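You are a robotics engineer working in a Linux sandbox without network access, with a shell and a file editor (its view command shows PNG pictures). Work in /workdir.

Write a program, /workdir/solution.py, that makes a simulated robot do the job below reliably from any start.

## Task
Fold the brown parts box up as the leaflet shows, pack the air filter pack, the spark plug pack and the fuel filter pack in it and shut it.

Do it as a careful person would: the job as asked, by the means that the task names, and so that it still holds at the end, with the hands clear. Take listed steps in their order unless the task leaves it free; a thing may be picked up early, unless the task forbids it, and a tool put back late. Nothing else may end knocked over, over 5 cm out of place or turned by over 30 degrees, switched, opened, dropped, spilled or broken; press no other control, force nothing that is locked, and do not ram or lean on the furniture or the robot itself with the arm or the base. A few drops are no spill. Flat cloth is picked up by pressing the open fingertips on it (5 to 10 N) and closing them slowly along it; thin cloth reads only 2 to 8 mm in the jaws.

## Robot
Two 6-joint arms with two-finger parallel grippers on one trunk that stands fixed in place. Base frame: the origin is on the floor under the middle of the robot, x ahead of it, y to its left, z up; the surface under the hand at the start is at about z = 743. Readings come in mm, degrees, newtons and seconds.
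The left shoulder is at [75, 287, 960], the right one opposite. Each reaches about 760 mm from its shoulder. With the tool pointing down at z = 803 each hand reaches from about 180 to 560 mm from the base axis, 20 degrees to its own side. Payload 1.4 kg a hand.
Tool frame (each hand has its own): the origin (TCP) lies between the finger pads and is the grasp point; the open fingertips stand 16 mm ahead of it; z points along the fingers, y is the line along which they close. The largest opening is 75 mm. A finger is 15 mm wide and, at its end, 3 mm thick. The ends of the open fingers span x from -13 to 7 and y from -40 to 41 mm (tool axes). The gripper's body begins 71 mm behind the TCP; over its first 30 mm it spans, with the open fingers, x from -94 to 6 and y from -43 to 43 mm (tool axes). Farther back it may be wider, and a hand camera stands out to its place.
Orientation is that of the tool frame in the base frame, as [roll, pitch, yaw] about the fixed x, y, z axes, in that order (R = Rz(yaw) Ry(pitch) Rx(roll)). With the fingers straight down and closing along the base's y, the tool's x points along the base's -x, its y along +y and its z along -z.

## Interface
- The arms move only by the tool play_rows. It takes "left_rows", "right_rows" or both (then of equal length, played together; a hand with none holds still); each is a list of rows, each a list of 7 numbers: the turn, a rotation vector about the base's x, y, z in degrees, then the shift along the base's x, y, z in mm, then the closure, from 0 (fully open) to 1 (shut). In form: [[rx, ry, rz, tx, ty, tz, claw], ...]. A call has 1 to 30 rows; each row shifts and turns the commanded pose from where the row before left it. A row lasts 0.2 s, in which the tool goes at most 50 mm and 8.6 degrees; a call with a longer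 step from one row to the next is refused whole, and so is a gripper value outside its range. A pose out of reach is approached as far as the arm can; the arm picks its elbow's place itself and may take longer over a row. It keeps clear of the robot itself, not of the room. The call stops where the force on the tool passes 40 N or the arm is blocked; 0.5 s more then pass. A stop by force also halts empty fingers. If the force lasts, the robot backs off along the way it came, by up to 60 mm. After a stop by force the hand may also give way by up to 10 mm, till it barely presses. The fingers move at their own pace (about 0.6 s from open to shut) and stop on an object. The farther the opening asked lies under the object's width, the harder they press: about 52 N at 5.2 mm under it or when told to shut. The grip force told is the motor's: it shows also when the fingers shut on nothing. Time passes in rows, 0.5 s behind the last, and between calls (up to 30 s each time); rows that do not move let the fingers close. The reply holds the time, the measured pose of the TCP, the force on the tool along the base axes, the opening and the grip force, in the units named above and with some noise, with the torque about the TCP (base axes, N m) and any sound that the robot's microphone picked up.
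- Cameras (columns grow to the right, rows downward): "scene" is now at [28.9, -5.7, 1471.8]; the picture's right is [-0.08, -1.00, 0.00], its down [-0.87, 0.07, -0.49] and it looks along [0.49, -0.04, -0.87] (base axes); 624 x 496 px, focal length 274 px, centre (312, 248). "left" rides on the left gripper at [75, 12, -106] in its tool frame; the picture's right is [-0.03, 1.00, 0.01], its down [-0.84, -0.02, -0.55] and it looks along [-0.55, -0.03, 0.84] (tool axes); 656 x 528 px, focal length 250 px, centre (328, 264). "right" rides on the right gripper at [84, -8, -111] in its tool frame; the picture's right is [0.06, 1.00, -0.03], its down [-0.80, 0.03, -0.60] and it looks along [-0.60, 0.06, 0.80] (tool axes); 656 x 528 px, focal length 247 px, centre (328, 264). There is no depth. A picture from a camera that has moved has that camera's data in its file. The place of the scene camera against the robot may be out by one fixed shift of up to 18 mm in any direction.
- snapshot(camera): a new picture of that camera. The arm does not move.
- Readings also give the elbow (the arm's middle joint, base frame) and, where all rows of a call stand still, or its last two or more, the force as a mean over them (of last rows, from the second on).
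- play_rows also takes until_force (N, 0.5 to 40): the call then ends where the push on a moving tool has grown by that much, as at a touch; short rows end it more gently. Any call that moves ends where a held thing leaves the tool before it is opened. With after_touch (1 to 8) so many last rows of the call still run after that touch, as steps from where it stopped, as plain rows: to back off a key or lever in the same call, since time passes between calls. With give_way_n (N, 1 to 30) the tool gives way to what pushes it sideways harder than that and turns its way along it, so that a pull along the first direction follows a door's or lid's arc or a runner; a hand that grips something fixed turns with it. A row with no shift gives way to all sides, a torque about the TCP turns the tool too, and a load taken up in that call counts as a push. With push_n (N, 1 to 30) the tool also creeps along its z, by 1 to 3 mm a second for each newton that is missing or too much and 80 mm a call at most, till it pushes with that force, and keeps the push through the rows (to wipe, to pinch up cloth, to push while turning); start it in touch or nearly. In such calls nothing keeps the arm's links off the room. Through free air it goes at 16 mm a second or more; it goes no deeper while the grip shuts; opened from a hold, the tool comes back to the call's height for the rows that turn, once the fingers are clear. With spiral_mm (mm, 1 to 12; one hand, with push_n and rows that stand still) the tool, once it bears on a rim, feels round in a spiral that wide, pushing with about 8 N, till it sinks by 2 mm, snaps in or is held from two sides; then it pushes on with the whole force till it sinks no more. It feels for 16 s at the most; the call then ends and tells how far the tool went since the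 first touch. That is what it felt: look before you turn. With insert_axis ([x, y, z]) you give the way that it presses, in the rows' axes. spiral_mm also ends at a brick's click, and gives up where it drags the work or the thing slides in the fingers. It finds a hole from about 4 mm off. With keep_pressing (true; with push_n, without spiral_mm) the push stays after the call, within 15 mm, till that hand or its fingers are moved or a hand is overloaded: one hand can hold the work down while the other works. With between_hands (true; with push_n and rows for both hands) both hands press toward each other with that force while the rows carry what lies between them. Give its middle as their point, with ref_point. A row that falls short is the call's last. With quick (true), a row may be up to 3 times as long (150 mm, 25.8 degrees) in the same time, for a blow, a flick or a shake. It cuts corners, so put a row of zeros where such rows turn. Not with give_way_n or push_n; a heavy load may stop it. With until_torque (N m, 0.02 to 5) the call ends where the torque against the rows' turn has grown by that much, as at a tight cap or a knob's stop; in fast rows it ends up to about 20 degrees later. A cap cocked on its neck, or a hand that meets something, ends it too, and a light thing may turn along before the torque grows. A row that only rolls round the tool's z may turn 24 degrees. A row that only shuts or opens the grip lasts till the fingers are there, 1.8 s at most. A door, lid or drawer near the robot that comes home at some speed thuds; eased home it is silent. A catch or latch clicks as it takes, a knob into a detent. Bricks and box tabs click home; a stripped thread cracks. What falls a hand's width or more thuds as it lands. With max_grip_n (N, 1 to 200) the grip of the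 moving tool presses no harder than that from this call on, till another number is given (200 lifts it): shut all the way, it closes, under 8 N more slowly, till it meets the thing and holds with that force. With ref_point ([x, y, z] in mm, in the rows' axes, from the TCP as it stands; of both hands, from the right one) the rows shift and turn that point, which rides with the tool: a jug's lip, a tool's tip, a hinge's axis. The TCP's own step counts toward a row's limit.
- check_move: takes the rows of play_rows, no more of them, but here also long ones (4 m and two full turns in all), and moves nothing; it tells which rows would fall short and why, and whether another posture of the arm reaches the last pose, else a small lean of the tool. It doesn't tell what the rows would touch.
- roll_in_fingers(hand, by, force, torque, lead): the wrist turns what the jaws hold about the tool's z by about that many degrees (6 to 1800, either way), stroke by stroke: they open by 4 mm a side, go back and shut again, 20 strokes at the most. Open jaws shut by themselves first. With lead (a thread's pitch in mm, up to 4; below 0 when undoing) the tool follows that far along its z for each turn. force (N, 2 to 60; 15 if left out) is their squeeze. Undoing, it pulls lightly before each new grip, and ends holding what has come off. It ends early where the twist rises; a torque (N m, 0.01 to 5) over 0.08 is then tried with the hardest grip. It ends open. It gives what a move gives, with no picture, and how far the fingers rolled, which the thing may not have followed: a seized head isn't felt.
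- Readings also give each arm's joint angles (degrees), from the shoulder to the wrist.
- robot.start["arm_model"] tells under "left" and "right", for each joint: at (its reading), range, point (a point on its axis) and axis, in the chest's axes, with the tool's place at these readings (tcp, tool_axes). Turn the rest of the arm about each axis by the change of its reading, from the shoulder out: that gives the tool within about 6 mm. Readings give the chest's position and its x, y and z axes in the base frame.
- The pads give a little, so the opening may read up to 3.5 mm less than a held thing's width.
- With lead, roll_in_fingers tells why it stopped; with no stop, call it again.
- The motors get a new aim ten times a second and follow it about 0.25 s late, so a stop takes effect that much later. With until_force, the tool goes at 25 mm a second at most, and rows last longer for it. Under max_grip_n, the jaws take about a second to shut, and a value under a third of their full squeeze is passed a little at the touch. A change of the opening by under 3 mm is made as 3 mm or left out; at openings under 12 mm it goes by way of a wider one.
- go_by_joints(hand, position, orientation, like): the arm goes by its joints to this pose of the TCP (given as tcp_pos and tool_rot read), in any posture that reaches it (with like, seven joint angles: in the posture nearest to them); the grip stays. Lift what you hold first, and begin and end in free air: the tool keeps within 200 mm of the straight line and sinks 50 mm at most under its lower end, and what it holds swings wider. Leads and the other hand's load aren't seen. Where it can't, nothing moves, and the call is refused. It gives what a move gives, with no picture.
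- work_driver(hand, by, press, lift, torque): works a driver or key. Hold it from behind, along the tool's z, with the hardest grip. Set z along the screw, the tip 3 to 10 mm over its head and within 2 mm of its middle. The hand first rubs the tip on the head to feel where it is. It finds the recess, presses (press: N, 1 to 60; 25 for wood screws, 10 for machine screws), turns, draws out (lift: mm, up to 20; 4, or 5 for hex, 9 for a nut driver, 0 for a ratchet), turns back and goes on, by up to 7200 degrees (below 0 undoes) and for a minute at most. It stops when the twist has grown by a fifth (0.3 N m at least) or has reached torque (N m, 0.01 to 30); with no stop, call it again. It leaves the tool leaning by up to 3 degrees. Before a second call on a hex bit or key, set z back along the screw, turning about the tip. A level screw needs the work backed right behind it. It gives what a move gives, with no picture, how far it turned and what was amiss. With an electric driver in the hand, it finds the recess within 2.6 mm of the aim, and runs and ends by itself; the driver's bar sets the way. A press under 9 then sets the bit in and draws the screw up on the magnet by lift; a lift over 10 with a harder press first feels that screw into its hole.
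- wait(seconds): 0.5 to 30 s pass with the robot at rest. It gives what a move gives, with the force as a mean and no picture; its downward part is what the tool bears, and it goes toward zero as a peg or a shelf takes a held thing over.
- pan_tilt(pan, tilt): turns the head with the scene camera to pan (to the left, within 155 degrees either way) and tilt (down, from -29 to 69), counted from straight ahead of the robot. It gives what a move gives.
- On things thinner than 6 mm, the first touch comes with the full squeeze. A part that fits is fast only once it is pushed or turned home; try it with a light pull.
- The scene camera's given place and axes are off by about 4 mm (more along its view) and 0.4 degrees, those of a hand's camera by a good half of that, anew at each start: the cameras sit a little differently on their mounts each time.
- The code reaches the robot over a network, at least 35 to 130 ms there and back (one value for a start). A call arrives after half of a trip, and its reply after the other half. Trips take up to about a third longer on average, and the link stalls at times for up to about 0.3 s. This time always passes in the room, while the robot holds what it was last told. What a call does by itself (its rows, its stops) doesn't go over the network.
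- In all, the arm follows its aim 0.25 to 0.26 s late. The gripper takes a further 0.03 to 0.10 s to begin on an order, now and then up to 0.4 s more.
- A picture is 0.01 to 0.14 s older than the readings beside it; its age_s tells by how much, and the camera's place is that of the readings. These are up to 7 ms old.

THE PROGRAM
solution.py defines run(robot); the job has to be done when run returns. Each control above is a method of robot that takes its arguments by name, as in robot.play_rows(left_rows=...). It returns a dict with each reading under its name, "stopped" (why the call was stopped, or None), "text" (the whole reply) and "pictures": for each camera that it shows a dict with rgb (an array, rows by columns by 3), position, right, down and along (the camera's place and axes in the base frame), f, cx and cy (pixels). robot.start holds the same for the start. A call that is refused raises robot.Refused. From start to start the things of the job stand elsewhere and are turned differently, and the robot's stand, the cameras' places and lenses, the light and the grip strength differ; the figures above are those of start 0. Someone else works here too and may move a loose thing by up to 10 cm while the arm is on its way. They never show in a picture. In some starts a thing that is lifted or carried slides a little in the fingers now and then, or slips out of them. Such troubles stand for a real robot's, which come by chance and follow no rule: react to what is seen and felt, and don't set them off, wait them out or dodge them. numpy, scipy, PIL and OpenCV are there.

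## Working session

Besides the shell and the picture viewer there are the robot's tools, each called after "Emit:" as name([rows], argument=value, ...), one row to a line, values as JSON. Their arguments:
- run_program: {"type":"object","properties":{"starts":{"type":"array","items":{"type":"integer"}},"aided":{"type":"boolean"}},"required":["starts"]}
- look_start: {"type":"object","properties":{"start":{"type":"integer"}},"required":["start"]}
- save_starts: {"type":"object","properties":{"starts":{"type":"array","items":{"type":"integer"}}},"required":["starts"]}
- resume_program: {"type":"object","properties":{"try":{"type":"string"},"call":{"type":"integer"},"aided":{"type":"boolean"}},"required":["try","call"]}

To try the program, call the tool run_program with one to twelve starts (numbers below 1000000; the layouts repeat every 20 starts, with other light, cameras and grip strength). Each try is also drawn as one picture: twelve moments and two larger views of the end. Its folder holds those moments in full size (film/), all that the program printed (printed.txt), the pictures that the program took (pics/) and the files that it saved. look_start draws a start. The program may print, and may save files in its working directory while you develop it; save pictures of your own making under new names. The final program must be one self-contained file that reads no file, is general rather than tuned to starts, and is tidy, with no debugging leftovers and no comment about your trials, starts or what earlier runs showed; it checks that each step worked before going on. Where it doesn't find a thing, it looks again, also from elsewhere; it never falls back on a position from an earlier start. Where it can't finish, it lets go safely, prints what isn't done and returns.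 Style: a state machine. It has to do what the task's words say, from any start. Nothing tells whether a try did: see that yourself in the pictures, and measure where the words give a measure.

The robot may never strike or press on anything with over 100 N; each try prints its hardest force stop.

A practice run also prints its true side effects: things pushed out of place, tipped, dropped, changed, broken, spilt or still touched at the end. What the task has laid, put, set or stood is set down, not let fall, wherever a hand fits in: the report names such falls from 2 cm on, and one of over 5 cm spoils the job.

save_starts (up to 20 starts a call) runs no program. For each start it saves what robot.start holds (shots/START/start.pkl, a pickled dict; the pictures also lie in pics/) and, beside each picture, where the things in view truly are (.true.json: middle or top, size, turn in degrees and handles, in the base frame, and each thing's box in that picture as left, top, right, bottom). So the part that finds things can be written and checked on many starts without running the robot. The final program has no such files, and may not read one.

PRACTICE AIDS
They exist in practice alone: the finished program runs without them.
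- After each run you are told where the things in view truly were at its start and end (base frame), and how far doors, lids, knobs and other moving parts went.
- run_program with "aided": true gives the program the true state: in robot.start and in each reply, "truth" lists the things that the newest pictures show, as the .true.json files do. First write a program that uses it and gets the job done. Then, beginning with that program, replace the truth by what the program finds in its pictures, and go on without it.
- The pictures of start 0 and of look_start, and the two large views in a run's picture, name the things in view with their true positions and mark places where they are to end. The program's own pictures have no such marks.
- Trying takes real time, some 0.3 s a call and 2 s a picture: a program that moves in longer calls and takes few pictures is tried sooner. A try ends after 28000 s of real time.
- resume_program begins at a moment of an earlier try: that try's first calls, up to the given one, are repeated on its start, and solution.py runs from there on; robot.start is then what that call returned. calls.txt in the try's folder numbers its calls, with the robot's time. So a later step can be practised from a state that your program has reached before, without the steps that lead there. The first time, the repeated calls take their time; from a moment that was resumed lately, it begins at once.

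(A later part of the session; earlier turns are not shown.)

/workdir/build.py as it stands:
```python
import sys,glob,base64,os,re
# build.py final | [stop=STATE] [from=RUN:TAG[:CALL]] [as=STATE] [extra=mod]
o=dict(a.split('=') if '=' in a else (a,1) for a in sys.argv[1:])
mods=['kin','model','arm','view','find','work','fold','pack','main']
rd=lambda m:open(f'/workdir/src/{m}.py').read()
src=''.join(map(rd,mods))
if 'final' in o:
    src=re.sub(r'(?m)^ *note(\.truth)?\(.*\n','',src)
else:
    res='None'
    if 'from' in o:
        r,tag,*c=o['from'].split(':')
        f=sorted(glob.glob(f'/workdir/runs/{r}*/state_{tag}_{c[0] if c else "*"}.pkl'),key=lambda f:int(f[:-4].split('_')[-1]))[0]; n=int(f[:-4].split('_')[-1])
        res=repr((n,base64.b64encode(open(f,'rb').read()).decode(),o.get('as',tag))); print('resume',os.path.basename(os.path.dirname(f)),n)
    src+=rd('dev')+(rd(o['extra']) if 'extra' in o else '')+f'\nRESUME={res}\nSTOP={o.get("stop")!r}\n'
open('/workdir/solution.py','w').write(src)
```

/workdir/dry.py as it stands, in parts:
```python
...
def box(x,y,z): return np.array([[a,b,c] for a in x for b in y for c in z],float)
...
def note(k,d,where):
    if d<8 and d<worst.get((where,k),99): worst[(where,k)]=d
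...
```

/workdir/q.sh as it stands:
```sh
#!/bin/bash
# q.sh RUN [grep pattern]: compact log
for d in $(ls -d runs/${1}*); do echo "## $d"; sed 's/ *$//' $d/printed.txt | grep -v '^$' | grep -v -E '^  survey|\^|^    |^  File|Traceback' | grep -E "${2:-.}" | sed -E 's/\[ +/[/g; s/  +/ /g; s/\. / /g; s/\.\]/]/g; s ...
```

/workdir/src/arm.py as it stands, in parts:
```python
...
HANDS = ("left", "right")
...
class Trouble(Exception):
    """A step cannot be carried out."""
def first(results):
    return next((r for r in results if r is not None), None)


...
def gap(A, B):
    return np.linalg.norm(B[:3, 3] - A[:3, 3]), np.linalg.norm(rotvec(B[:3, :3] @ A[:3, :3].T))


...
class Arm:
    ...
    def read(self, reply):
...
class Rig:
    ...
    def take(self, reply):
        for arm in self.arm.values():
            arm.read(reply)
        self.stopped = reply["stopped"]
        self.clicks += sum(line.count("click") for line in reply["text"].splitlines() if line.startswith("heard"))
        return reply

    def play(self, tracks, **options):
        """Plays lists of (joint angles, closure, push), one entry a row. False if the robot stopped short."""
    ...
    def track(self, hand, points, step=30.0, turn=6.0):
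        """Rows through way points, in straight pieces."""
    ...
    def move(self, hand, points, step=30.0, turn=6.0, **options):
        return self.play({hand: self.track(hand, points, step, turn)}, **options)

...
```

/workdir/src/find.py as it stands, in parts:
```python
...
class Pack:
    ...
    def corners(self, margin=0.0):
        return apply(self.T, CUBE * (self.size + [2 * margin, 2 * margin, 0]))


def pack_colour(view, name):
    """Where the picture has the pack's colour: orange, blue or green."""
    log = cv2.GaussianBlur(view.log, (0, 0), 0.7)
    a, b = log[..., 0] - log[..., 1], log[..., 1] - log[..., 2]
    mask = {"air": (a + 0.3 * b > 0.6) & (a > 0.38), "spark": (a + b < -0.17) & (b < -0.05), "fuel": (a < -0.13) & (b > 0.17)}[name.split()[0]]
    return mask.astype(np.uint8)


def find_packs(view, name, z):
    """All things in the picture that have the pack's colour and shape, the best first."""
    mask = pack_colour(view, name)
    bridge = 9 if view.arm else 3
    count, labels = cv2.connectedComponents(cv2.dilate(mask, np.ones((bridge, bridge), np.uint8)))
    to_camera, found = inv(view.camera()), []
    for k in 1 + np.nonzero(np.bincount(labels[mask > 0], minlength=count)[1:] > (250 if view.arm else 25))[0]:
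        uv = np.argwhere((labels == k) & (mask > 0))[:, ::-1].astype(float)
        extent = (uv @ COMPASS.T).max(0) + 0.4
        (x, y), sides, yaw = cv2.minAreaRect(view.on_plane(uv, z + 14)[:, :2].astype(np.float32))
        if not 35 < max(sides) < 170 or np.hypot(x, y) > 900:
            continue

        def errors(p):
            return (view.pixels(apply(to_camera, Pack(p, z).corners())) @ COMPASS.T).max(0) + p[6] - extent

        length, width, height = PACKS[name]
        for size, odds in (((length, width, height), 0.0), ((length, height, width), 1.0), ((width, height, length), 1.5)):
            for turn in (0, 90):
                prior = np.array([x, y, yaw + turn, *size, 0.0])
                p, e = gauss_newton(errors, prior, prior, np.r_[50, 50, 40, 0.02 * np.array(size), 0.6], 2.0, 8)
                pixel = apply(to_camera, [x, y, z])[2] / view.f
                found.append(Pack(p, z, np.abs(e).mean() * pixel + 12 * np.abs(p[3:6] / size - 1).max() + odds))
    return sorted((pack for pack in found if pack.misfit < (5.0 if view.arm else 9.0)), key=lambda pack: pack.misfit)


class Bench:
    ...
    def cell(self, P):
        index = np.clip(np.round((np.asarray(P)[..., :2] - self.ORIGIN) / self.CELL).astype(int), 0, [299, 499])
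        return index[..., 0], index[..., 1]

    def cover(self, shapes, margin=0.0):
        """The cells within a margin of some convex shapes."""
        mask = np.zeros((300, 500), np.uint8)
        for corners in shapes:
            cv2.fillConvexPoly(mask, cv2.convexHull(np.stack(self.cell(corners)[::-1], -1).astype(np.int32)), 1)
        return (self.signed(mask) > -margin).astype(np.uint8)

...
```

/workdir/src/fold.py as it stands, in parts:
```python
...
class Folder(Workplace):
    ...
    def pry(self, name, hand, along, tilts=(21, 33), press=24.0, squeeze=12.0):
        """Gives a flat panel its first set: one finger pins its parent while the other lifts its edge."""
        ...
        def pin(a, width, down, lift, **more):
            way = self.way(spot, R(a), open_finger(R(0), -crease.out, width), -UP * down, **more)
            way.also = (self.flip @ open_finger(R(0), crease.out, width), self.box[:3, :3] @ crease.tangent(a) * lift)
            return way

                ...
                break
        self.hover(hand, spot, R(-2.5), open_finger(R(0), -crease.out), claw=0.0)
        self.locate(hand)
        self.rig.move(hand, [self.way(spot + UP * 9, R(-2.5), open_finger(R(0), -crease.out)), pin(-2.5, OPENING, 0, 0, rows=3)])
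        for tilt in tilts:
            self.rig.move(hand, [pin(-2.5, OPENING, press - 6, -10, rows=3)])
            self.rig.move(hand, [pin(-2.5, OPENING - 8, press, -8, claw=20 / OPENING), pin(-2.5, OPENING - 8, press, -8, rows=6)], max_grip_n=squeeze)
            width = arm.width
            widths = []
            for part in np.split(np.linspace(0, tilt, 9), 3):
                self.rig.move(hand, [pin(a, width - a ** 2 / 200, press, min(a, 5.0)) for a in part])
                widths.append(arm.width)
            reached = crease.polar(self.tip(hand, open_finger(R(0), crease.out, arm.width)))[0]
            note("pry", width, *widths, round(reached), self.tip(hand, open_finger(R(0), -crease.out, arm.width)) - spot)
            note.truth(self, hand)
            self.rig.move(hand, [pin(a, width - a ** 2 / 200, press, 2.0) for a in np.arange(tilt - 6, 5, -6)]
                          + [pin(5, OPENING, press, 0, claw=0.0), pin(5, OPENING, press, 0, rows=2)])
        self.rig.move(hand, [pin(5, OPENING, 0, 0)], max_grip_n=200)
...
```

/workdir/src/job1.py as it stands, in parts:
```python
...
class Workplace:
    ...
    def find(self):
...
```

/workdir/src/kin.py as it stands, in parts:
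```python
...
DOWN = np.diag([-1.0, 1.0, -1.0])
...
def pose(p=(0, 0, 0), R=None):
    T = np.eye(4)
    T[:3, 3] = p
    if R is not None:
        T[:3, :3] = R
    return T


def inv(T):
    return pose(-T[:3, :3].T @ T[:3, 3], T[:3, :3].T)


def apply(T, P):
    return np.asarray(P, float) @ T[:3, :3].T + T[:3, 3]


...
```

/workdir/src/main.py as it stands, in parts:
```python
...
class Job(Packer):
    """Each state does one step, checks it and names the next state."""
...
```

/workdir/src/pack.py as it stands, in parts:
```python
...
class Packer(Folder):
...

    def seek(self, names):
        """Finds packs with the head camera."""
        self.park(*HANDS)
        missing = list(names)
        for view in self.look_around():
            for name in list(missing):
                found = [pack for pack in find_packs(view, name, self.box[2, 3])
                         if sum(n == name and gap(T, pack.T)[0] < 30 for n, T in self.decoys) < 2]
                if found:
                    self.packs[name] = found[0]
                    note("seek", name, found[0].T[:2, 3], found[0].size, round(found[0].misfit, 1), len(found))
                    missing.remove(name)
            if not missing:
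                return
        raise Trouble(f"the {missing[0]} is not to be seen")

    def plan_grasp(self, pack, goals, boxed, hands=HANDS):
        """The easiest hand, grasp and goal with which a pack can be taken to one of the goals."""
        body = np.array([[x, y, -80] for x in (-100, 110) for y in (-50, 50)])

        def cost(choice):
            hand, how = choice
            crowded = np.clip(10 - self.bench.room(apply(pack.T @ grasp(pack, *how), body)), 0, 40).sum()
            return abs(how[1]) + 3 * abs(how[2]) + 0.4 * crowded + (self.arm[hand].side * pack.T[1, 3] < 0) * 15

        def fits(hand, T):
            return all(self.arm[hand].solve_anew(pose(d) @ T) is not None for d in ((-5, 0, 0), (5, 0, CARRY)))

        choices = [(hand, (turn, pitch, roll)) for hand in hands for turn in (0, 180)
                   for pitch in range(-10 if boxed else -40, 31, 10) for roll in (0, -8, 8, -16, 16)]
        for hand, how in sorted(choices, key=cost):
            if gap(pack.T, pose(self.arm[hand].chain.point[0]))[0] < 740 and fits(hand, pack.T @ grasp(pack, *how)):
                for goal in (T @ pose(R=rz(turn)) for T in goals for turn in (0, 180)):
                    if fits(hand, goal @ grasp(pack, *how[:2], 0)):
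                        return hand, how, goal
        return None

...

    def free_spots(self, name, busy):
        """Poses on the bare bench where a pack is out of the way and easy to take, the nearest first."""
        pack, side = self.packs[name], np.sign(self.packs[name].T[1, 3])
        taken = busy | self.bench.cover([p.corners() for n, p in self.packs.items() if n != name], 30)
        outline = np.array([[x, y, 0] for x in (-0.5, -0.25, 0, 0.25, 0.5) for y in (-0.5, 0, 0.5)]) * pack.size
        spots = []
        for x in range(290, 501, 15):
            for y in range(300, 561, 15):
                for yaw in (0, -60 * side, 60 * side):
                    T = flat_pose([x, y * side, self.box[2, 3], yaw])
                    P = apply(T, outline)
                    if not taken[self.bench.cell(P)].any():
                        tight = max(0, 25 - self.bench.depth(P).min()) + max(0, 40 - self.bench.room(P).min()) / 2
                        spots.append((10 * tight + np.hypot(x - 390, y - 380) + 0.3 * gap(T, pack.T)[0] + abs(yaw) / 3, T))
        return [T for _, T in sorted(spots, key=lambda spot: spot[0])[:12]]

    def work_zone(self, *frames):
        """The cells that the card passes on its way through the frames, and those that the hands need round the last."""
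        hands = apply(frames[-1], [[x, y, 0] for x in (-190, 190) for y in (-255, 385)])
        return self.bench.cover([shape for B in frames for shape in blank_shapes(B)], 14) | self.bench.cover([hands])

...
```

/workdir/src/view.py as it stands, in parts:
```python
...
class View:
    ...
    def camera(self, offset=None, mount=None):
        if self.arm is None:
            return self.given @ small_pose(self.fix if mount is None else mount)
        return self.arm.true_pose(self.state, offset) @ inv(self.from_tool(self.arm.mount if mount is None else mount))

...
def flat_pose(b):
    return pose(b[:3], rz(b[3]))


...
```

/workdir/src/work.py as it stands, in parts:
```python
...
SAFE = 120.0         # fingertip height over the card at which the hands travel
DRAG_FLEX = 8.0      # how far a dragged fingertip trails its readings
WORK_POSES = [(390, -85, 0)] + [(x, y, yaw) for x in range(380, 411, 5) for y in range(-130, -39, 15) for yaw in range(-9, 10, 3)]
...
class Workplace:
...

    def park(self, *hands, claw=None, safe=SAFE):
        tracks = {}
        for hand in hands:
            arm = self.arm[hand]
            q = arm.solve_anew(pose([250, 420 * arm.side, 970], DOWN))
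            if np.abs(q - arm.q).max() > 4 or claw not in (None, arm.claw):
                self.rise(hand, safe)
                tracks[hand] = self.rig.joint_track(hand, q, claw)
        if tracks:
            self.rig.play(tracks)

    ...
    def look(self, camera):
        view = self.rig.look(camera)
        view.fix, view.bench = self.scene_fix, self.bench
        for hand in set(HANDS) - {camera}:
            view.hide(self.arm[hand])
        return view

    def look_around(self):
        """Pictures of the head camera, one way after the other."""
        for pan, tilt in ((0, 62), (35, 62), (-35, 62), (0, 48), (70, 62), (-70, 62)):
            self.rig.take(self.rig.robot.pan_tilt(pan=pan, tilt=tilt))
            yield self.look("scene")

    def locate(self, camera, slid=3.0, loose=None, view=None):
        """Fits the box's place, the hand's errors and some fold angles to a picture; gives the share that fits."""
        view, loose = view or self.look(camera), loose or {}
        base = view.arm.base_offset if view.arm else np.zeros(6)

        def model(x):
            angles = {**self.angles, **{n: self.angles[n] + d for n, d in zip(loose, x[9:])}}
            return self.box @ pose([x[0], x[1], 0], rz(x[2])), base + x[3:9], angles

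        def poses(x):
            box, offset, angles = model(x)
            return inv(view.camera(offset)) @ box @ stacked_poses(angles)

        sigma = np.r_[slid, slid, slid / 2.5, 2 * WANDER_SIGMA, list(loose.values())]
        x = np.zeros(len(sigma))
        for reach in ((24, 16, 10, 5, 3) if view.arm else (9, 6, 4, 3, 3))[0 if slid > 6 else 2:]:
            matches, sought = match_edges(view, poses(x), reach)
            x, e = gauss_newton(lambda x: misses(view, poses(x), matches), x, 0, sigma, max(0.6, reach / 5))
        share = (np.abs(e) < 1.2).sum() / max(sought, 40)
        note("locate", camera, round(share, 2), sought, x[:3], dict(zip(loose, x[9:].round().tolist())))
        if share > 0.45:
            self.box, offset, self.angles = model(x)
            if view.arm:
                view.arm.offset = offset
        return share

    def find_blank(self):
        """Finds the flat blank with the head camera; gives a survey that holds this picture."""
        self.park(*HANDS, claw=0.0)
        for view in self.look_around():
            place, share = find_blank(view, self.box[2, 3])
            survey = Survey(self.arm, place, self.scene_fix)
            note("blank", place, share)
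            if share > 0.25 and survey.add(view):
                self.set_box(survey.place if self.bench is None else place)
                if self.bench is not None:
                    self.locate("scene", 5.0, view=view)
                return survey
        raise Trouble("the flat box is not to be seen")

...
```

```bash
cd /workdir; W=110 ./q.sh 055_start9 'pry|^T n' | grep -A1 '^ pry' | grep -v '^--' | sed -E 's/^T n.*\]//' | paste - - ; echo; W=110 ./q.sh 055_start2 'pry|^T n' | grep -A1 '^ pry' | grep -v '^--' | sed -E 's/^T n.*\]//' | paste - -; echo;  W=110 ./q.sh 055_start8 'pry|^T n' | grep -A1 '^ pry' | grep -v '^--' | sed -E 's/^T n.*\]//' | paste - - | tail -6
```

```text
 pry 65.9 63.2 55.1 54.8 24 [2.9 3.4 -4.5]	 pry 60.5 60.2 55.9 55.6 40 [0.8 3.5 -6.6]
T pry:side+ n213 397 -85 742 2 0 d [-1 2 2]	 pry 68.9 68.6 67.8 54.8 28 [-5.7 0.4 -1.3]
 pry 63.7 61.6 55.9 55.1 42 [-8.1 -0.3 -1.4]	T pry:side- n235 401 -83 742 3 0 d [-7 2 2]
 pry 71.3 66.2 54.8 54.5 31 [-0.3 -2.6 -2.4]	 pry 62.4 59.7 56.4 55.9 41 [-0.1 -6.8 -2.2]
 pry 56.7 56.2 55.9 55.4 42 [0.1 -7 -2.2]	T pry:inner n396 402 -84 742 2 0 d [-5 2 2] rim=12 inner=2
 pry 65.6 65.1 63.2 56.4 32 [4.9 -1.8 -2 ]	 pry 57.8 56.7 55.6 54.5 52 [0.6 -0.7 -4 ]
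T pry:wing+ n594 402 -85 742 3 0 d [-4 3 2]	 pry 72.9 72.6 71.3 68.9 33 [2.5 0.4 -0.9]
 pry 69.1 65.6 59.1 56.4 51 [-3.3 1 -0.6]	T pry:wing- n616 403 -86 742 1 0 d [-4 1 2] wing-=26
 pry 70.5 67.8 55.9 55.6 37 [1.8 3.8 0.8]	 pry 64.3 62.9 59.9 55.9 54 [1.7 3.7 1.7]
T pry:flap n638 403 -84 742 1 0 d [-5 -0 2] flap=26	

 pry 68.6 68.0 67.5 56.6 25 [1.1 1.6 -4.6]	 pry 65.5 64.6 57.4 53.4 39 [4.3 1.6 -5.8]
T pry:side+ n155 369 -48 735 -3 0 d [11 0 7]	 pry 68.2 67.1 65.4 56.2 24 [-7.1 -1.7 -3.6]
 pry 61.9 61.2 55.7 54.5 39 [-9.6 -2.1 -3.2]	T pry:side- n177 369 -48 735 -3 0 d [6 1 7] side-=19
 pry 67.8 67.5 66.7 60.6 28 [-1.4 -7.7 -3.8]	 pry 57.6 57.2 55.1 54.7 38 [-2.3 -11.4 -4.2]
 pry 57.6 55.9 55.5 54.9 37 [-2.2 -12.6 -4 ]	T pry:inner n338 370 -48 735 -3 0 d [7 2 7] inner=0 rim=8

 pry 64.7 62.7 54.3 53.8 43 [1.8 -7.1 -0.6]	T pry:inner n396 391 106 736 178 0 d [5 -1 -0]
 pry 67.1 66.5 64.6 60.6 34 [2.3 -4.2 -0.6]	 pry 61.7 57.8 54.8 54.1 51 [2.2 -2.4 -2.2]
T pry:wing+ n591 392 107 736 178 0 d [4 -3 -0] wing+=24	 pry 68.1 67.3 66.3 61.8 33 [-6.2 -2.5 0.5]
 pry 61.3 57.2 54.2 53.2 48 [-9.8 -2.6 0.1]	T pry:wing- n613 392 107 736 178 0 d [4 -4 -0]
 pry 72.8 69.1 57.2 53.6 40 [1.2 2.7 2.5]	 pry 65.5 64.5 61.7 55.5 55 [1 5.1 3.6]
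T pry:flap n635 392 106 736 178 0 d [3 -2 -0] flap=24	
```

```bash
cd /workdir
python3 - <<'E'
p='src/find.py'; s=open(p).read()
a=s.index('def pack_colour'); b=s.index('        extent = (uv @')
s=s[:a]+'''def coloured_patches(view, name):
    """The pixels of each patch with the pack's colour (orange, blue or green), by a loose and by a strict measure."""
    log = cv2.GaussianBlur(view.log, (0, 0), 0.7)
    a, b = log[..., 0] - log[..., 1], log[..., 1] - log[..., 2]
    excess = {"air": (a + 0.3 * b - 0.6) * (a > 0.38), "spark": (-a - b - 0.17) * (b < -0.05), "fuel": (-a - 0.13) * (b > 0.17)}[name.split()[0]]
    bridge, least = (9, 250) if view.arm else (3, 25)
    for level, thin in ((0.0, 1), (0.13, 3 if view.arm else 1)):
        mask = cv2.morphologyEx((excess > level).astype(np.uint8), cv2.MORPH_OPEN, np.ones((thin, thin), np.uint8))
        count, labels = cv2.connectedComponents(cv2.dilate(mask, np.ones((bridge, bridge), np.uint8)))
        for k in 1 + np.nonzero(np.bincount(labels[mask > 0], minlength=count)[1:] > least)[0]:
            yield np.argwhere((labels == k) & (mask > 0))[:, ::-1].astype(float)


def find_packs(view, name, z):
    """All things in the picture that have the pack's colour and shape, the best first."""
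    to_camera, found = inv(view.camera()), []
    for uv in coloured_patches(view, name):
'''+s[b:]
open(p,'w').write(s)

p='src/pack.py'; s=open(p).read()
a=s.index('    def seek'); b=s.index('    def plan_grasp')
s=s[:a]+'''    def seek(self, names):
        """Finds packs with the head camera; it looks on until each shows clearly."""
        best = {}
        for view in self.look_around():
            for name in names:
                found = [pack for pack in find_packs(view, name, self.box[2, 3])
                         if sum(n == name and gap(T, pack.T)[0] < 30 for n, T in self.decoys) < 2]
                if found and (name not in best or found[0].misfit < best[name].misfit):
                    best[name] = found[0]
                    note("seek", name, found[0].T[:2, 3], found[0].size, round(found[0].misfit, 1), len(found))
            if len(best) == len(names) and all(pack.misfit < 3.2 for pack in best.values()):
                break
        self.packs.update(best)
        self.park(*HANDS)
        if len(best) < len(names):
            raise Trouble(f"the {min(set(names) - set(best))} is not to be seen")

'''+s[b:]
a=s.index('    def free_spots'); b=s.index('    def work_zone')
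s=s[:a]+'''    def free_spots(self, name, busy):
        """Poses on the bare bench where a pack is out of the way and easy to take, the handiest first."""
        pack = self.packs[name]
        taken = busy | self.bench.cover([p.corners() for n, p in self.packs.items() if n != name], 24)
        outline = np.array([[x, y, 0] for x in (-0.5, -0.25, 0, 0.25, 0.5) for y in (-0.5, 0, 0.5)]) * pack.size
        spots = []
        for x, y, side, yaw in itertools.product(range(200, 661, 15), range(120, 601, 15), (-1, 1), (0, -45, 45, 90)):
            T = flat_pose([x, y * side, self.box[2, 3], yaw])
            P = apply(T, outline)
            depth, room = self.bench.depth(P).min(), self.bench.room(P).min()
            if depth > 10 and room > 15 and np.hypot(x - 60, y - 300) < 600 and not taken[self.bench.cell(P)].any():
                tight = max(0, 25 - depth) + max(0, 40 - room) / 2
                spots.append((10 * tight + np.hypot(x - 390, y - 380) + 0.3 * gap(T, pack.T)[0] + abs(yaw) / 3, side, T))
        spots.sort(key=lambda spot: spot[0])
        return [T for side in np.sign(pack.T[1, 3]) * np.array([1, -1]) for T in [T for _, s, T in spots if s == side][:8]]

'''+s[b:]
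open(p,'w').write(s)

p='src/work.py'; s=open(p).read()
a=s.index('    def look_around'); b=s.index('    def locate')
s=s[:a]+'''    def look_around(self):
        """Pictures of the head camera, one way after the other, and then again with the hands elsewhere."""
        for spot in (PARKED, (300, 170, 1010)):
            self.park(*HANDS, spot=spot)
            for pan, tilt in ((0, 62), (35, 62), (-35, 62), (0, 48), (70, 62), (-70, 62)):
                self.rig.take(self.rig.robot.pan_tilt(pan=pan, tilt=tilt))
                yield self.look("scene")

'''+s[b:]
s=s.replace('def park(self, *hands, claw=None, safe=SAFE):','def park(self, *hands, claw=None, safe=SAFE, spot=PARKED):').replace('pose([250, 420 * arm.side, 970], DOWN)','pose(np.multiply(spot, (1, arm.side, 1)), DOWN)')
s=s.replace('DRAG_FLEX = ','PARKED = (250, 420, 970)\nDRAG_FLEX = ').replace('        self.park(*HANDS, claw=0.0)\n        for view in self.look_around','        for view in self.look_around')
open(p,'w').write(s)
E
head -14 src/kin.py; cat tmp/drypack.py; cat dry.py
```

```text
import re
import numpy as np
import cv2
from scipy.spatial.transform import Rotation as Rot

DOWN = np.diag([-1.0, 1.0, -1.0])
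JOINTS = [0, 1, 3, 4, 5, 6]


def rot(vec_deg):
    return cv2.Rodrigues(np.radians(np.asarray(vec_deg, float)))[0]


def rotvec(R):
import sys,time; sys.path[:0]=['/workdir','/workdir/tmp']
from dry import *
import u
from multiprocessing import Pool
B=g['Bench']; Pk=g['Pack']
def f(s):
    T=u.truth(s); T.update(u.truth(s+20)); b=T['brown parts box']; z=736.4; log=[]; t0=time.time()
    j=J(R()); j.set_box([*b['centre'][:2],z,b['yaw']]); j.park('left','right')
    j.bench=B.__new__(B); j.bench.depths=j.bench.rooms=np.full((300,500),100.)
    W={n:Pk([*T[n]['centre'][:2],T[n]['yaw'],*T[n]['size']],z) for n in g['PACKS']}
    def seek(names): j.park('left','right'); j.packs.update(W)
    j.seek=seek; j.sight=lambda h,n,near:W[n]; seek(0); j.goal=j.choose_work_pose()
    pg=j.plan_grasp; last=[]
    def plan(*a): r=pg(*a); last[:]=[r]; return r
    j.plan_grasp=plan; mp=j.move_pack
    def move(n,goals,boxed=False):
        HELD[0]=W[n].size[1]; mp(n,goals,boxed); h,how,W[n].T=last[0]; log.append('%s %s%s>%s'%(n[:2],h[0],str(how).replace(' ',''),'box' if boxed else W[n].T[:2,3].round().astype(int)))
    j.move_pack=move
    try:
        while j.clear()=='clear': pass
        ds=j.drag_spot
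        def d2(*a): r=ds(*a); log.append(str(r and r[0])); return r
        j.drag_spot=d2; j.slide(j.goal); j.park('left','right'); j.box=j.goal
        while j.pack()=='pack': pass
    except g['Trouble'] as e: log.append('!! '+str(e))
    bad=sorted((d,k,w.split('<')[:3]) for (w,k),d in worst.items())[:1]; worst.clear()
    return s,round(time.time()-t0),'; '.join(log),bad and (round(bad[0][0]),*bad[0][1:]) or ''
for r in Pool(2).imap(f,[int(a) for a in sys.argv[1:]] or range(20)): print(*r)
# dry run of solution.py: kinematics only (arms follow exactly) + clearance report; truth angles are all argv[1]
import pickle,sys,collections,inspect,numpy as np
from scipy.spatial import ConvexHull
g={'__name__':'sol'}; exec(compile(open('solution.py').read(),'solution.py','exec'),g)
st=pickle.load(open('shots/7/start.pkl','rb'))
ap=g['apply']
def box(x,y,z): return np.array([[a,b,c] for a in x for b in y for c in z],float)
def pts(V):
    h=ConvexHull(V); E={tuple(sorted((s[i],s[(i+1)%3]))) for s in h.simplices for i in range(3)}
    return np.vstack([np.linspace(V[a],V[b],int(np.linalg.norm(V[a]-V[b])/10)+2) for a,b in E]),h.equations
_c={}
def hand(w):
    w=round(w/5)*5
    if w not in _c:
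        F=g['FINGER']
        _c[w]={'finger':None,'f1':pts((F+[0,w/2,0])),'f2':pts((F+[0,w/2,0])*[1,-1,1]),'body':pts(box((-94,8),(-50,50),(-68,-105))),
               'wrist':pts(box((-76,-12),(-32,32),(-105,-240))),'cam':pts(box((55,110),(-32,32),(-92,-140))),'brk':pts(box((-12,80),(-20,20),(-120,-150)))}
        del _c[w]['finger']
    return _c[w]
def parts(a,q,c):
    T,P,_=a.chain.frames(q+a.offset)
    out={k:(ap(T,p),e,g['inv'](T)) for k,(p,e) in hand(75*(1-c)).items()}
    caps={'fore':np.linspace(P[2],P[3],14),'w2':np.linspace(P[3],P[4],4)}
    return out,caps
def dist(P,part): return (ap(part[2],P)@part[1][:,:3].T+part[1][:,3]).max(1).min()
PL=pts(box((-100,150),(-400,400),(870,919)))+(np.eye(4),)
worst={}; Z0=[735]
def note(k,d,where):
    if d<8 and d<worst.get((where,k),99): worst[(where,k)]=d
def check(s,cur,where,z0):
    A={h:parts(s.arm[h],*cur[h]) for h in cur}
    for h,o in (('left','right'),('right','left')):
        for k,p in A[h][0].items():
            note((h,k,'plate'),dist(p[0],PL),where)
            if k[0]!='f': note((h,k,'table'),p[0][:,2].min()-z0,where)
            for k2,p2 in A[o][0].items():
                if np.linalg.norm(p[0].mean(0)-p2[0].mean(0))<190: note((h,k,o,k2),dist(p[0],p2),where)
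            for k2,c in A[o][1].items(): note((h,k,o,k2),dist(c,p)-36,where)
        for k,c in A[h][1].items(): note((h,k,'plate'),dist(c,PL)-36,where)
    for k,c in A['left'][1].items():
        for k2,c2 in A['right'][1].items(): note((k,k2),np.linalg.norm(c[:,None]-c2,axis=2).min()-72,where)
class R:
    start=st; Refused=Exception
    def __getattr__(s,k): return lambda **kw: {'text':''}
src=open('solution.py').read().split('\n'); first=next(i for i,l in enumerate(src) if l.startswith('# ---- The workplace'))
CHECK=[True]
def play(s,tracks,**o):
    if CHECK[0]:
        fr=[f for f in inspect.stack(0)[1:] if f.filename=='solution.py' and f.lineno>first]
        where='<'.join('%s:%d'%(f.function,f.lineno) for f in fr[:4] if f.function!='g')
        n=max(map(len,tracks.values()))
        for k in range(n):
            cur={h:(a.q,a.claw) for h,a in s.arm.items()}
            for h,t in tracks.items(): cur[h]=t[min(k,len(t)-1)][:2]
            if k%2==0 or k==n-1: check(s,cur,where,Z0[0])
    for h,t in tracks.items():
        a=s.arm[h]; a.q,a.claw,a.push=t[-1]; a.q_read=a.q.copy(); a.as_read=a.chain.fk(a.q); a.aim=a.as_read.copy(); a.width=max(75*(1-a.claw),HELD[0])
        for q,c,F in t if CHECK[0] else ():
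            m=a.chain.margin(q+a.wind_up(q,F))
            if m<2: note((h,'joint margin'),m,where)
    return True
HELD=[0]
g['Rig'].play=play; g['Rig'].rest=lambda s,t=0:None
J=g['Job']; J.locate=lambda *a,**k:1.0
def _n(*a,**k): pass
_n.truth=_n; g['note']=_n; g['_truth']=_n
def report():
    by=collections.defaultdict(list)
    for (w,k),d in worst.items(): by[w].append((d,k))
    for w,l in by.items(): print(w,*['%s %.0f;'%(' '.join(k),d) for d,k in sorted(l)[:2]])
    worst.clear()
def folds(x,y,yaw,states=('sides','ears','front','wings','back','shut')):
    import traceback
    j=J(R()); j.set_box([x,y,Z0[0]+1.4,yaw]); j.park('left','right'); bad=[]
    for s in states:
        try: getattr(j,s)()
        except g['Trouble'] as e:
            bad.append('>'.join(f.name+':%d'%f.lineno for f in traceback.extract_tb(e.__traceback__) if f.name not in('g','folds','move','track'))); j=J(R()); j.set_box([x,y,Z0[0]+1.4,yaw]); j.park('left','right')
    return bad
if __name__=='__main__':
    print(folds(*map(float,sys.argv[1:4]))); report()
```

```bash
cd /workdir && sed -i 's/^import re$/import itertools\nimport re/' src/kin.py && python3 - <<'E'
p='src/fold.py'; s=open(p).read()
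s=s.replace('''            widths = []
            for part in np.split(np.linspace(0, tilt, 9), 3):''','''            widths = []
            for part in np.split(np.linspace(0, tilt, 10), getattr(self,'parts',1)):''')
open(p,'w').write(s)
E
cat > src/x.py <<'E'

def exp(self):
    self.parts=5
    self.pry("side+", self.fore, -30, (27,), 27., 20.)
    self.pry("side-", self.fore, -20, (27,), 24., 7.)
    self.pry("inner", self.fore, -22, (27,), 24., 7.)
    self.pry("inner", self.fore, -22, (27,), 27., 20.)
    self.park(self.fore)
    self.pry("flap", self.aft, 0, (27,), 27., 20.)
    self.pry("wing+", self.aft, 235, (27,), 27., 20.)
    self.pry("wing-", self.aft, 235, (27,), 24., 7.)
    return None
Job.sides=exp
E
cat > pr.sh <<'E'
for d in runs/$1*; do W=130 ./q.sh $(basename $d) 'pry|^T n|Trouble|#' | sed -E 's/^T (pry)?(:[a-z+-]*)? ?n.*\]/\2/' | tr '\n' ' ' | sed 's/ pry/\npry/g'; echo; done
E
chmod +x pr.sh; python3 build.py extra=x
```

```text
(no output)
```

Emit:
run_program(starts=[8,6], aided=true)

```text
start 8: the program ran to its end; ended at 396 s after 273 calls; force stops 0; side effects: none; picture: runs/056_start8/film.png
truly, at the start (base frame, mm): brown parts box middle [339.0, 13.0, 736.0], turned 162.0 degrees; air filter pack middle [488.0, 267.0, 745.0], turned -165.0 degrees; brown parts box inside top [338.0, 11.0, 737.0], turned 162.0 degrees; spark plug pack middle [465.0, -252.0, 747.0], turned 88.0 degrees; fuel filter pack middle [428.0, -394.0, 747.0], turned -31.0 degrees; brown parts box right side middle [222.0, 51.0, 736.0], turned to 0.0 degrees (shut 90.0, open 0.0); brown parts box right front ear middle [256.0, 154.0, 736.0], turned to -0.0 degrees (shut 90.0, open 0.0); brown parts box right back ear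 middle [188.0, -51.0, 736.0], turned to 0.0 degrees (shut 90.0, open 0.0); brown parts box lid middle [272.0, -188.0, 736.0], turned to 0.0 degrees (shut 90.0, open 0.0); brown parts box left lid wing middle [378.0, -226.0, 736.0], turned to 0.0 degrees (shut 90.0, open 0.0); brown parts box front wall middle [373.0, 116.0, 736.0], turned to -0.0 degrees (shut 90.0, open 0.0); brown parts box back wall middle [305.0, -90.0, 736.0], turned to -0.0 degrees (shut 90.0, open 0.0); brown parts box lid flap middle [242.0, -281.0, 736.0], turned to 0.0 degrees (shut 90.0, open 0.0); brown parts box wall top middle [382.0, 144.0, 736.0], turned to -0.0 degrees (shut 90.0, open 0.0); brown parts box inner wall middle [391.0, 172.0, 736.0], turned to -0.0 degrees (shut 90.0, open 0.0); brown parts box left back ear middle [422.0, -128.0, 736.0], turned to 0.0 degrees (shut 90.0, open 0.0)
truly, at the end (base frame, mm): brown parts box middle [388.0, 111.0, 736.0], turned 178.0 degrees; air filter pack middle [301.0, 401.0, 745.0], turned 180.0 degrees; brown parts box inside top [388.0, 109.0, 738.0], turned 178.0 degrees; brown parts box right lid wing middle [267.0, -98.0, 738.0], turned to 6.8 degrees (shut 90.0, open 0.0); brown parts box lid middle [379.0, -100.0, 736.0], turned to 0.0 degrees (shut 90.0, open 0.0); brown parts box right back ear middle [261.0, 9.0, 736.0], turned to 0.0 degrees (shut 90.0, open 0.0); brown parts box lid flap middle [375.0, -198.0, 740.0], turned to 10.0 degrees (shut 90.0, open 0.0); brown parts box back wall middle [384.0, 3.0, 736.0], turned to -0.0 degrees (shut 90.0, open 0.0); brown parts box left lid wing middle [491.0, -108.0, 741.0], turned to 13.5 degrees (shut 90.0, open 0.0); brown parts box right side middle [265.0, 116.0,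 736.0], turned to 0.1 degrees (shut 90.0, open 0.0); brown parts box left back ear middle [507.0, -2.0, 738.0], turned to 0.0 degrees (shut 90.0, open 0.0); brown parts box right front ear middle [270.0, 224.0, 736.0], turned to 0.0 degrees (shut 90.0, open 0.0); brown parts box inner wall middle [396.0, 278.0, 739.0], turned to 0.2 degrees (shut 90.0, open 0.0); brown parts box wall top middle [394.0, 249.0, 736.0], turned to 4.4 degrees (shut 90.0, open 0.0); brown parts box front wall middle [393.0, 219.0, 736.0], turned to -0.0 degrees (shut 90.0, open 0.0); brown parts box left side middle [511.0, 106.0, 738.0], turned to 4.6 degrees (shut 90.0, open 0.0)
truly, parts that move: brown parts box right side turns from 90 (shut) to 0 (open) degrees: 0 at the start, 0 to 13.9 on the way, 0.1 at the end; brown parts box right front ear turns from 90 (shut) to 0 (open) degrees: -0 at the start, -0 to -0 on the way, 0 at the end; brown parts box right back ear turns from 90 (shut) to 0 (open) degrees: 0 at the start, 0 to 0 on the way, 0 at the end; brown parts box lid turns from 90 (shut) to 0 (open) degrees: 0 at the start, 0 to 0 on the way, 0 at the end; brown parts box left lid wing turns from 90 (shut) to 0 (open) degrees: 0 at the start, 0 to 33 on the way, 13.5 at the end; brown parts box front wall turns from 90 (shut) to 0 (open) degrees: -0 at the start, -0.1 to 0.1 on the way, -0 at the end; brown parts box back wall turns from 90 (shut) to 0 (open) degrees: -0 at the start, -0.1 to -0 on the way, -0 at the end; brown parts box lid flap turns from 90 (shut) to 0 (open) degrees: 0 at the start, 0 to 27 on the way, 10 at the end

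start 6: the program ran to its end; ended at 419 s after 304 calls; force stops 0; side effects: none; picture: runs/056_start6/film.png
truly, at the start (base frame, mm): brown parts box middle [304.0, 97.0, 742.0], turned 20.0 degrees; air filter pack middle [562.0, -67.0, 751.0], turned 31.0 degrees; brown parts box inside top [303.0, 99.0, 743.0], turned 20.0 degrees; spark plug pack middle [396.0, -152.0, 752.0], turned 156.0 degrees; fuel filter pack middle [63.0, 497.0, 753.0], turned -66.0 degrees; brown parts box left front ear middle [226.0, -47.0, 742.0], turned to -0.0 degrees (shut 90.0, open 0.0); brown parts box front wall middle [341.0, -5.0, 742.0], turned to -0.0 degrees (shut 90.0, open 0.0); brown parts box wall top middle [352.0, -33.0, 742.0], turned to -0.0 degrees (shut 90.0, open 0.0); brown parts box inner wall middle [362.0, -60.0, 742.0], turned to -0.0 degrees (shut 90.0, open 0.0); brown parts box left side middle [188.0, 54.0, 742.0], turned to 0.0 degrees (shut 90.0, open 0.0); brown parts box right lid wing middle [335.0, 337.0, 742.0], turned to 0.0 degrees (shut 90.0, open 0.0); brown parts box lid middle [230.0, 295.0, 742.0], turned to 0.0 degrees (shut 90.0, open 0.0); brown parts box right back ear middle [382.0, 241.0, 742.0], turned to 0.0 degrees (shut 90.0, open 0.0); brown parts box back wall middle [266.0, 199.0, 742.0], turned to -0.0 degrees (shut 90.0, open 0.0); brown parts box lid flap middle [196.0, 387.0, 742.0], turned to 0.0 degrees (shut 90.0, open 0.0); brown parts box right front ear middle [456.0, 39.0, 742.0], turned to -0.0 degrees (shut 90.0, open 0.0)
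truly, at the end (base frame, mm): brown parts box middle [393.0, -72.0, 742.0], turned 1.0 degrees; air filter pack middle [502.0, -358.0, 751.0], turned 0.0 degrees; brown parts box inside top [393.0, -71.0, 743.0], turned 1.0 degrees; spark plug pack middle [532.0, -434.0, 752.0], turned 179.0 degrees; brown parts box left lid wing middle [279.0, 141.0, 742.0], turned to 0.1 degrees (shut 90.0, open 0.0); brown parts box lid middle [391.0, 139.0, 742.0], turned to 0.0 degrees (shut 90.0, open 0.0); brown parts box left back ear middle [269.0, 34.0, 742.0], turned to 0.1 degrees (shut 90.0, open 0.0); brown parts box lid flap middle [390.0, 237.0, 744.0], turned to 7.1 degrees (shut 90.0, open 0.0); brown parts box back wall middle [392.0, 36.0, 742.0], turned to -0.0 degrees (shut 90.0, open 0.0); brown parts box right lid wing middle [503.0, 143.0, 746.0], turned to 12.2 degrees (shut 90.0, open 0.0); brown parts box left side middle [270.0, -74.0, 742.0], turned to 1.1 degrees (shut 90.0, open 0.0); brown parts box right back ear middle [515.0, 36.0, 744.0], turned to 0.0 degrees (shut 90.0, open 0.0); brown parts box inner wall middle [395.0, -240.0, 744.0], turned to -0.1 degrees (shut 90.0, open 0.0); brown parts box left front ear middle [272.0, -181.0, 742.0], turned to 0.0 degrees (shut 90.0, open 0.0); brown parts box wall top middle [395.0, -211.0, 742.0], turned to 4.4 degrees (shut 90.0, open 0.0); brown parts box right side middle [517.0, -71.0, 744.0], turned to 4.6 degrees (shut 90.0, open 0.0)
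truly, parts that move: brown parts box left front ear turns from 90 (shut) to 0 (open) degrees: -0 at the start, -0 to -0 on the way, 0 at the end; brown parts box front wall turns from 90 (shut) to 0 (open) degrees: -0 at the start, -0.1 to -0 on the way, -0 at the end; brown parts box wall top turns from 90 (shut) to 0 (open) degrees: -0 at the start, -0 to 19.3 on the way, 4.4 at the end; brown parts box inner wall turns from 90 (shut) to 0 (open) degrees: -0 at the start, -0.1 to 14.7 on the way, -0.1 at the end; brown parts box left side turns from 90 (shut) to 0 (open) degrees: 0 at the start, 0 to 15.9 on the way, 1.1 at the end; brown parts box right lid wing turns from 90 (shut) to 0 (open) degrees: 0 at the start, 0 to 32.3 on the way, 12.2 at the end; brown parts box lid turns from 90 (shut) to 0 (open) degrees: 0 at the start, 0 to 0 on the way, 0 at the end; brown parts box right back ear turns from 90 (shut) to 0 (open) degrees: 0 at the start, 0 to 0.1 on the way, 0 at the end
```

```bash
cd /workdir && ./pr.sh 056; ./q.sh 056_start6 'seek' | head -5
```

```text
## runs/056_start6 
pry 66.8 66.5 66.0 57.2 53.8 53.5 34 [-1 1.7 -5.5] :side+ 
pry 70.2 70.0 69.5 54.5 54.2 54.2 39 [-1.2 0 0.5] :side- 
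pry 73.0 63.0 54.2 54.0 54.0 53.5 41 [-0.5 1.5 -0.8] :inner 
pry 68.5 68.0 62.5 57.0 56.5 56.2 34 [-0.7 -9.3 -1.1] :inner rim=4 inner=-0 
pry 65.5 65.2 64.0 54.5 54.5 54.2 44 [0.8 4.8 -1.3] :flap 
pry 66.5 66.2 65.5 59.5 56.0 54.2 38 [5.2 -0.1 -4.1] :wing+ 
pry 68.5 63.5 56.0 55.8 55.8 55.5 40 [-7.3 -1 -0.7] :wing- 
## runs/056_start8 
pry 66.4 66.1 65.6 54.6 54.3 54.1 36 [-0.8 -2.2 -4 ] :side+ 
pry 67.7 67.4 67.1 55.5 55.5 55.3 40 [-1.5 1.6 1.4] :side- 
pry 72.7 64.9 64.6 64.1 53.4 55.4 38 [1.1 -1.8 -0.7] :inner 
pry 66.0 65.7 64.1 56.5 56.2 55.9 36 [1 -7.9 -0.4] :inner rim=4 inner=0 
pry 69.6 69.3 68.5 63.1 54.0 53.8 44 [-0.8 7.1 1.3] :flap 
pry 67.1 66.7 66.0 59.1 55.8 53.9 38 [5.3 0.2 -3.9] :wing+ 
pry 69.8 66.0 63.7 62.8 55.4 55.2 43 [-5.2 -1 0.3] :wing- 
## runs/056_start6
 seek air [559 -67] [94.8 56.7 22 ] 1.1 8
 seek spark [395.8 -152.6] [84.3 25.9 23.9] 1.5 8
 seek air [560.3 -67.7] [94.8 56.5 21.9] 1.0 6
 seek spark [396.8 -154.2] [84.3 25.9 23.9] 1.4 8
```

```bash
cd /workdir && python3 - <<'E'
p='src/fold.py'; s=open(p).read()
s=s.replace('''np.split(np.linspace(0, tilt, 10), getattr(self,'parts',1)):
                self.rig.move(hand, [pin(a, width - a ** 2 / 200, press, min(a, 5.0)) for a in part])''','''[np.linspace(0, tilt, 5)]:
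                self.rig.play({hand: [self.rig.track(hand, [pin(a, width - a ** 2 / 200, press, min(a, 5.0))])[-1] for a in part]})''')
open(p,'w').write(s)
E
cat > src/x.py <<'E'

def exp(self):
    self.pry("side+", self.fore, -30, (27,), 27., 20.)
    self.pry("side-", self.fore, -20, (27,), 24., 12.)
    self.pry("inner", self.fore, -22, (27,), 27., 20.)
    self.park(self.fore)
    self.pry("flap", self.aft, 0, (27,), 27., 20.)
    self.pry("wing+", self.aft, 235, (27,), 27., 20.)
    self.pry("wing-", self.aft, 235, (27,), 24., 12.)
    return None
Job.sides=exp
E
python3 build.py extra=x from=056_start8:sides
```

```text
resume 056_start8 151
```

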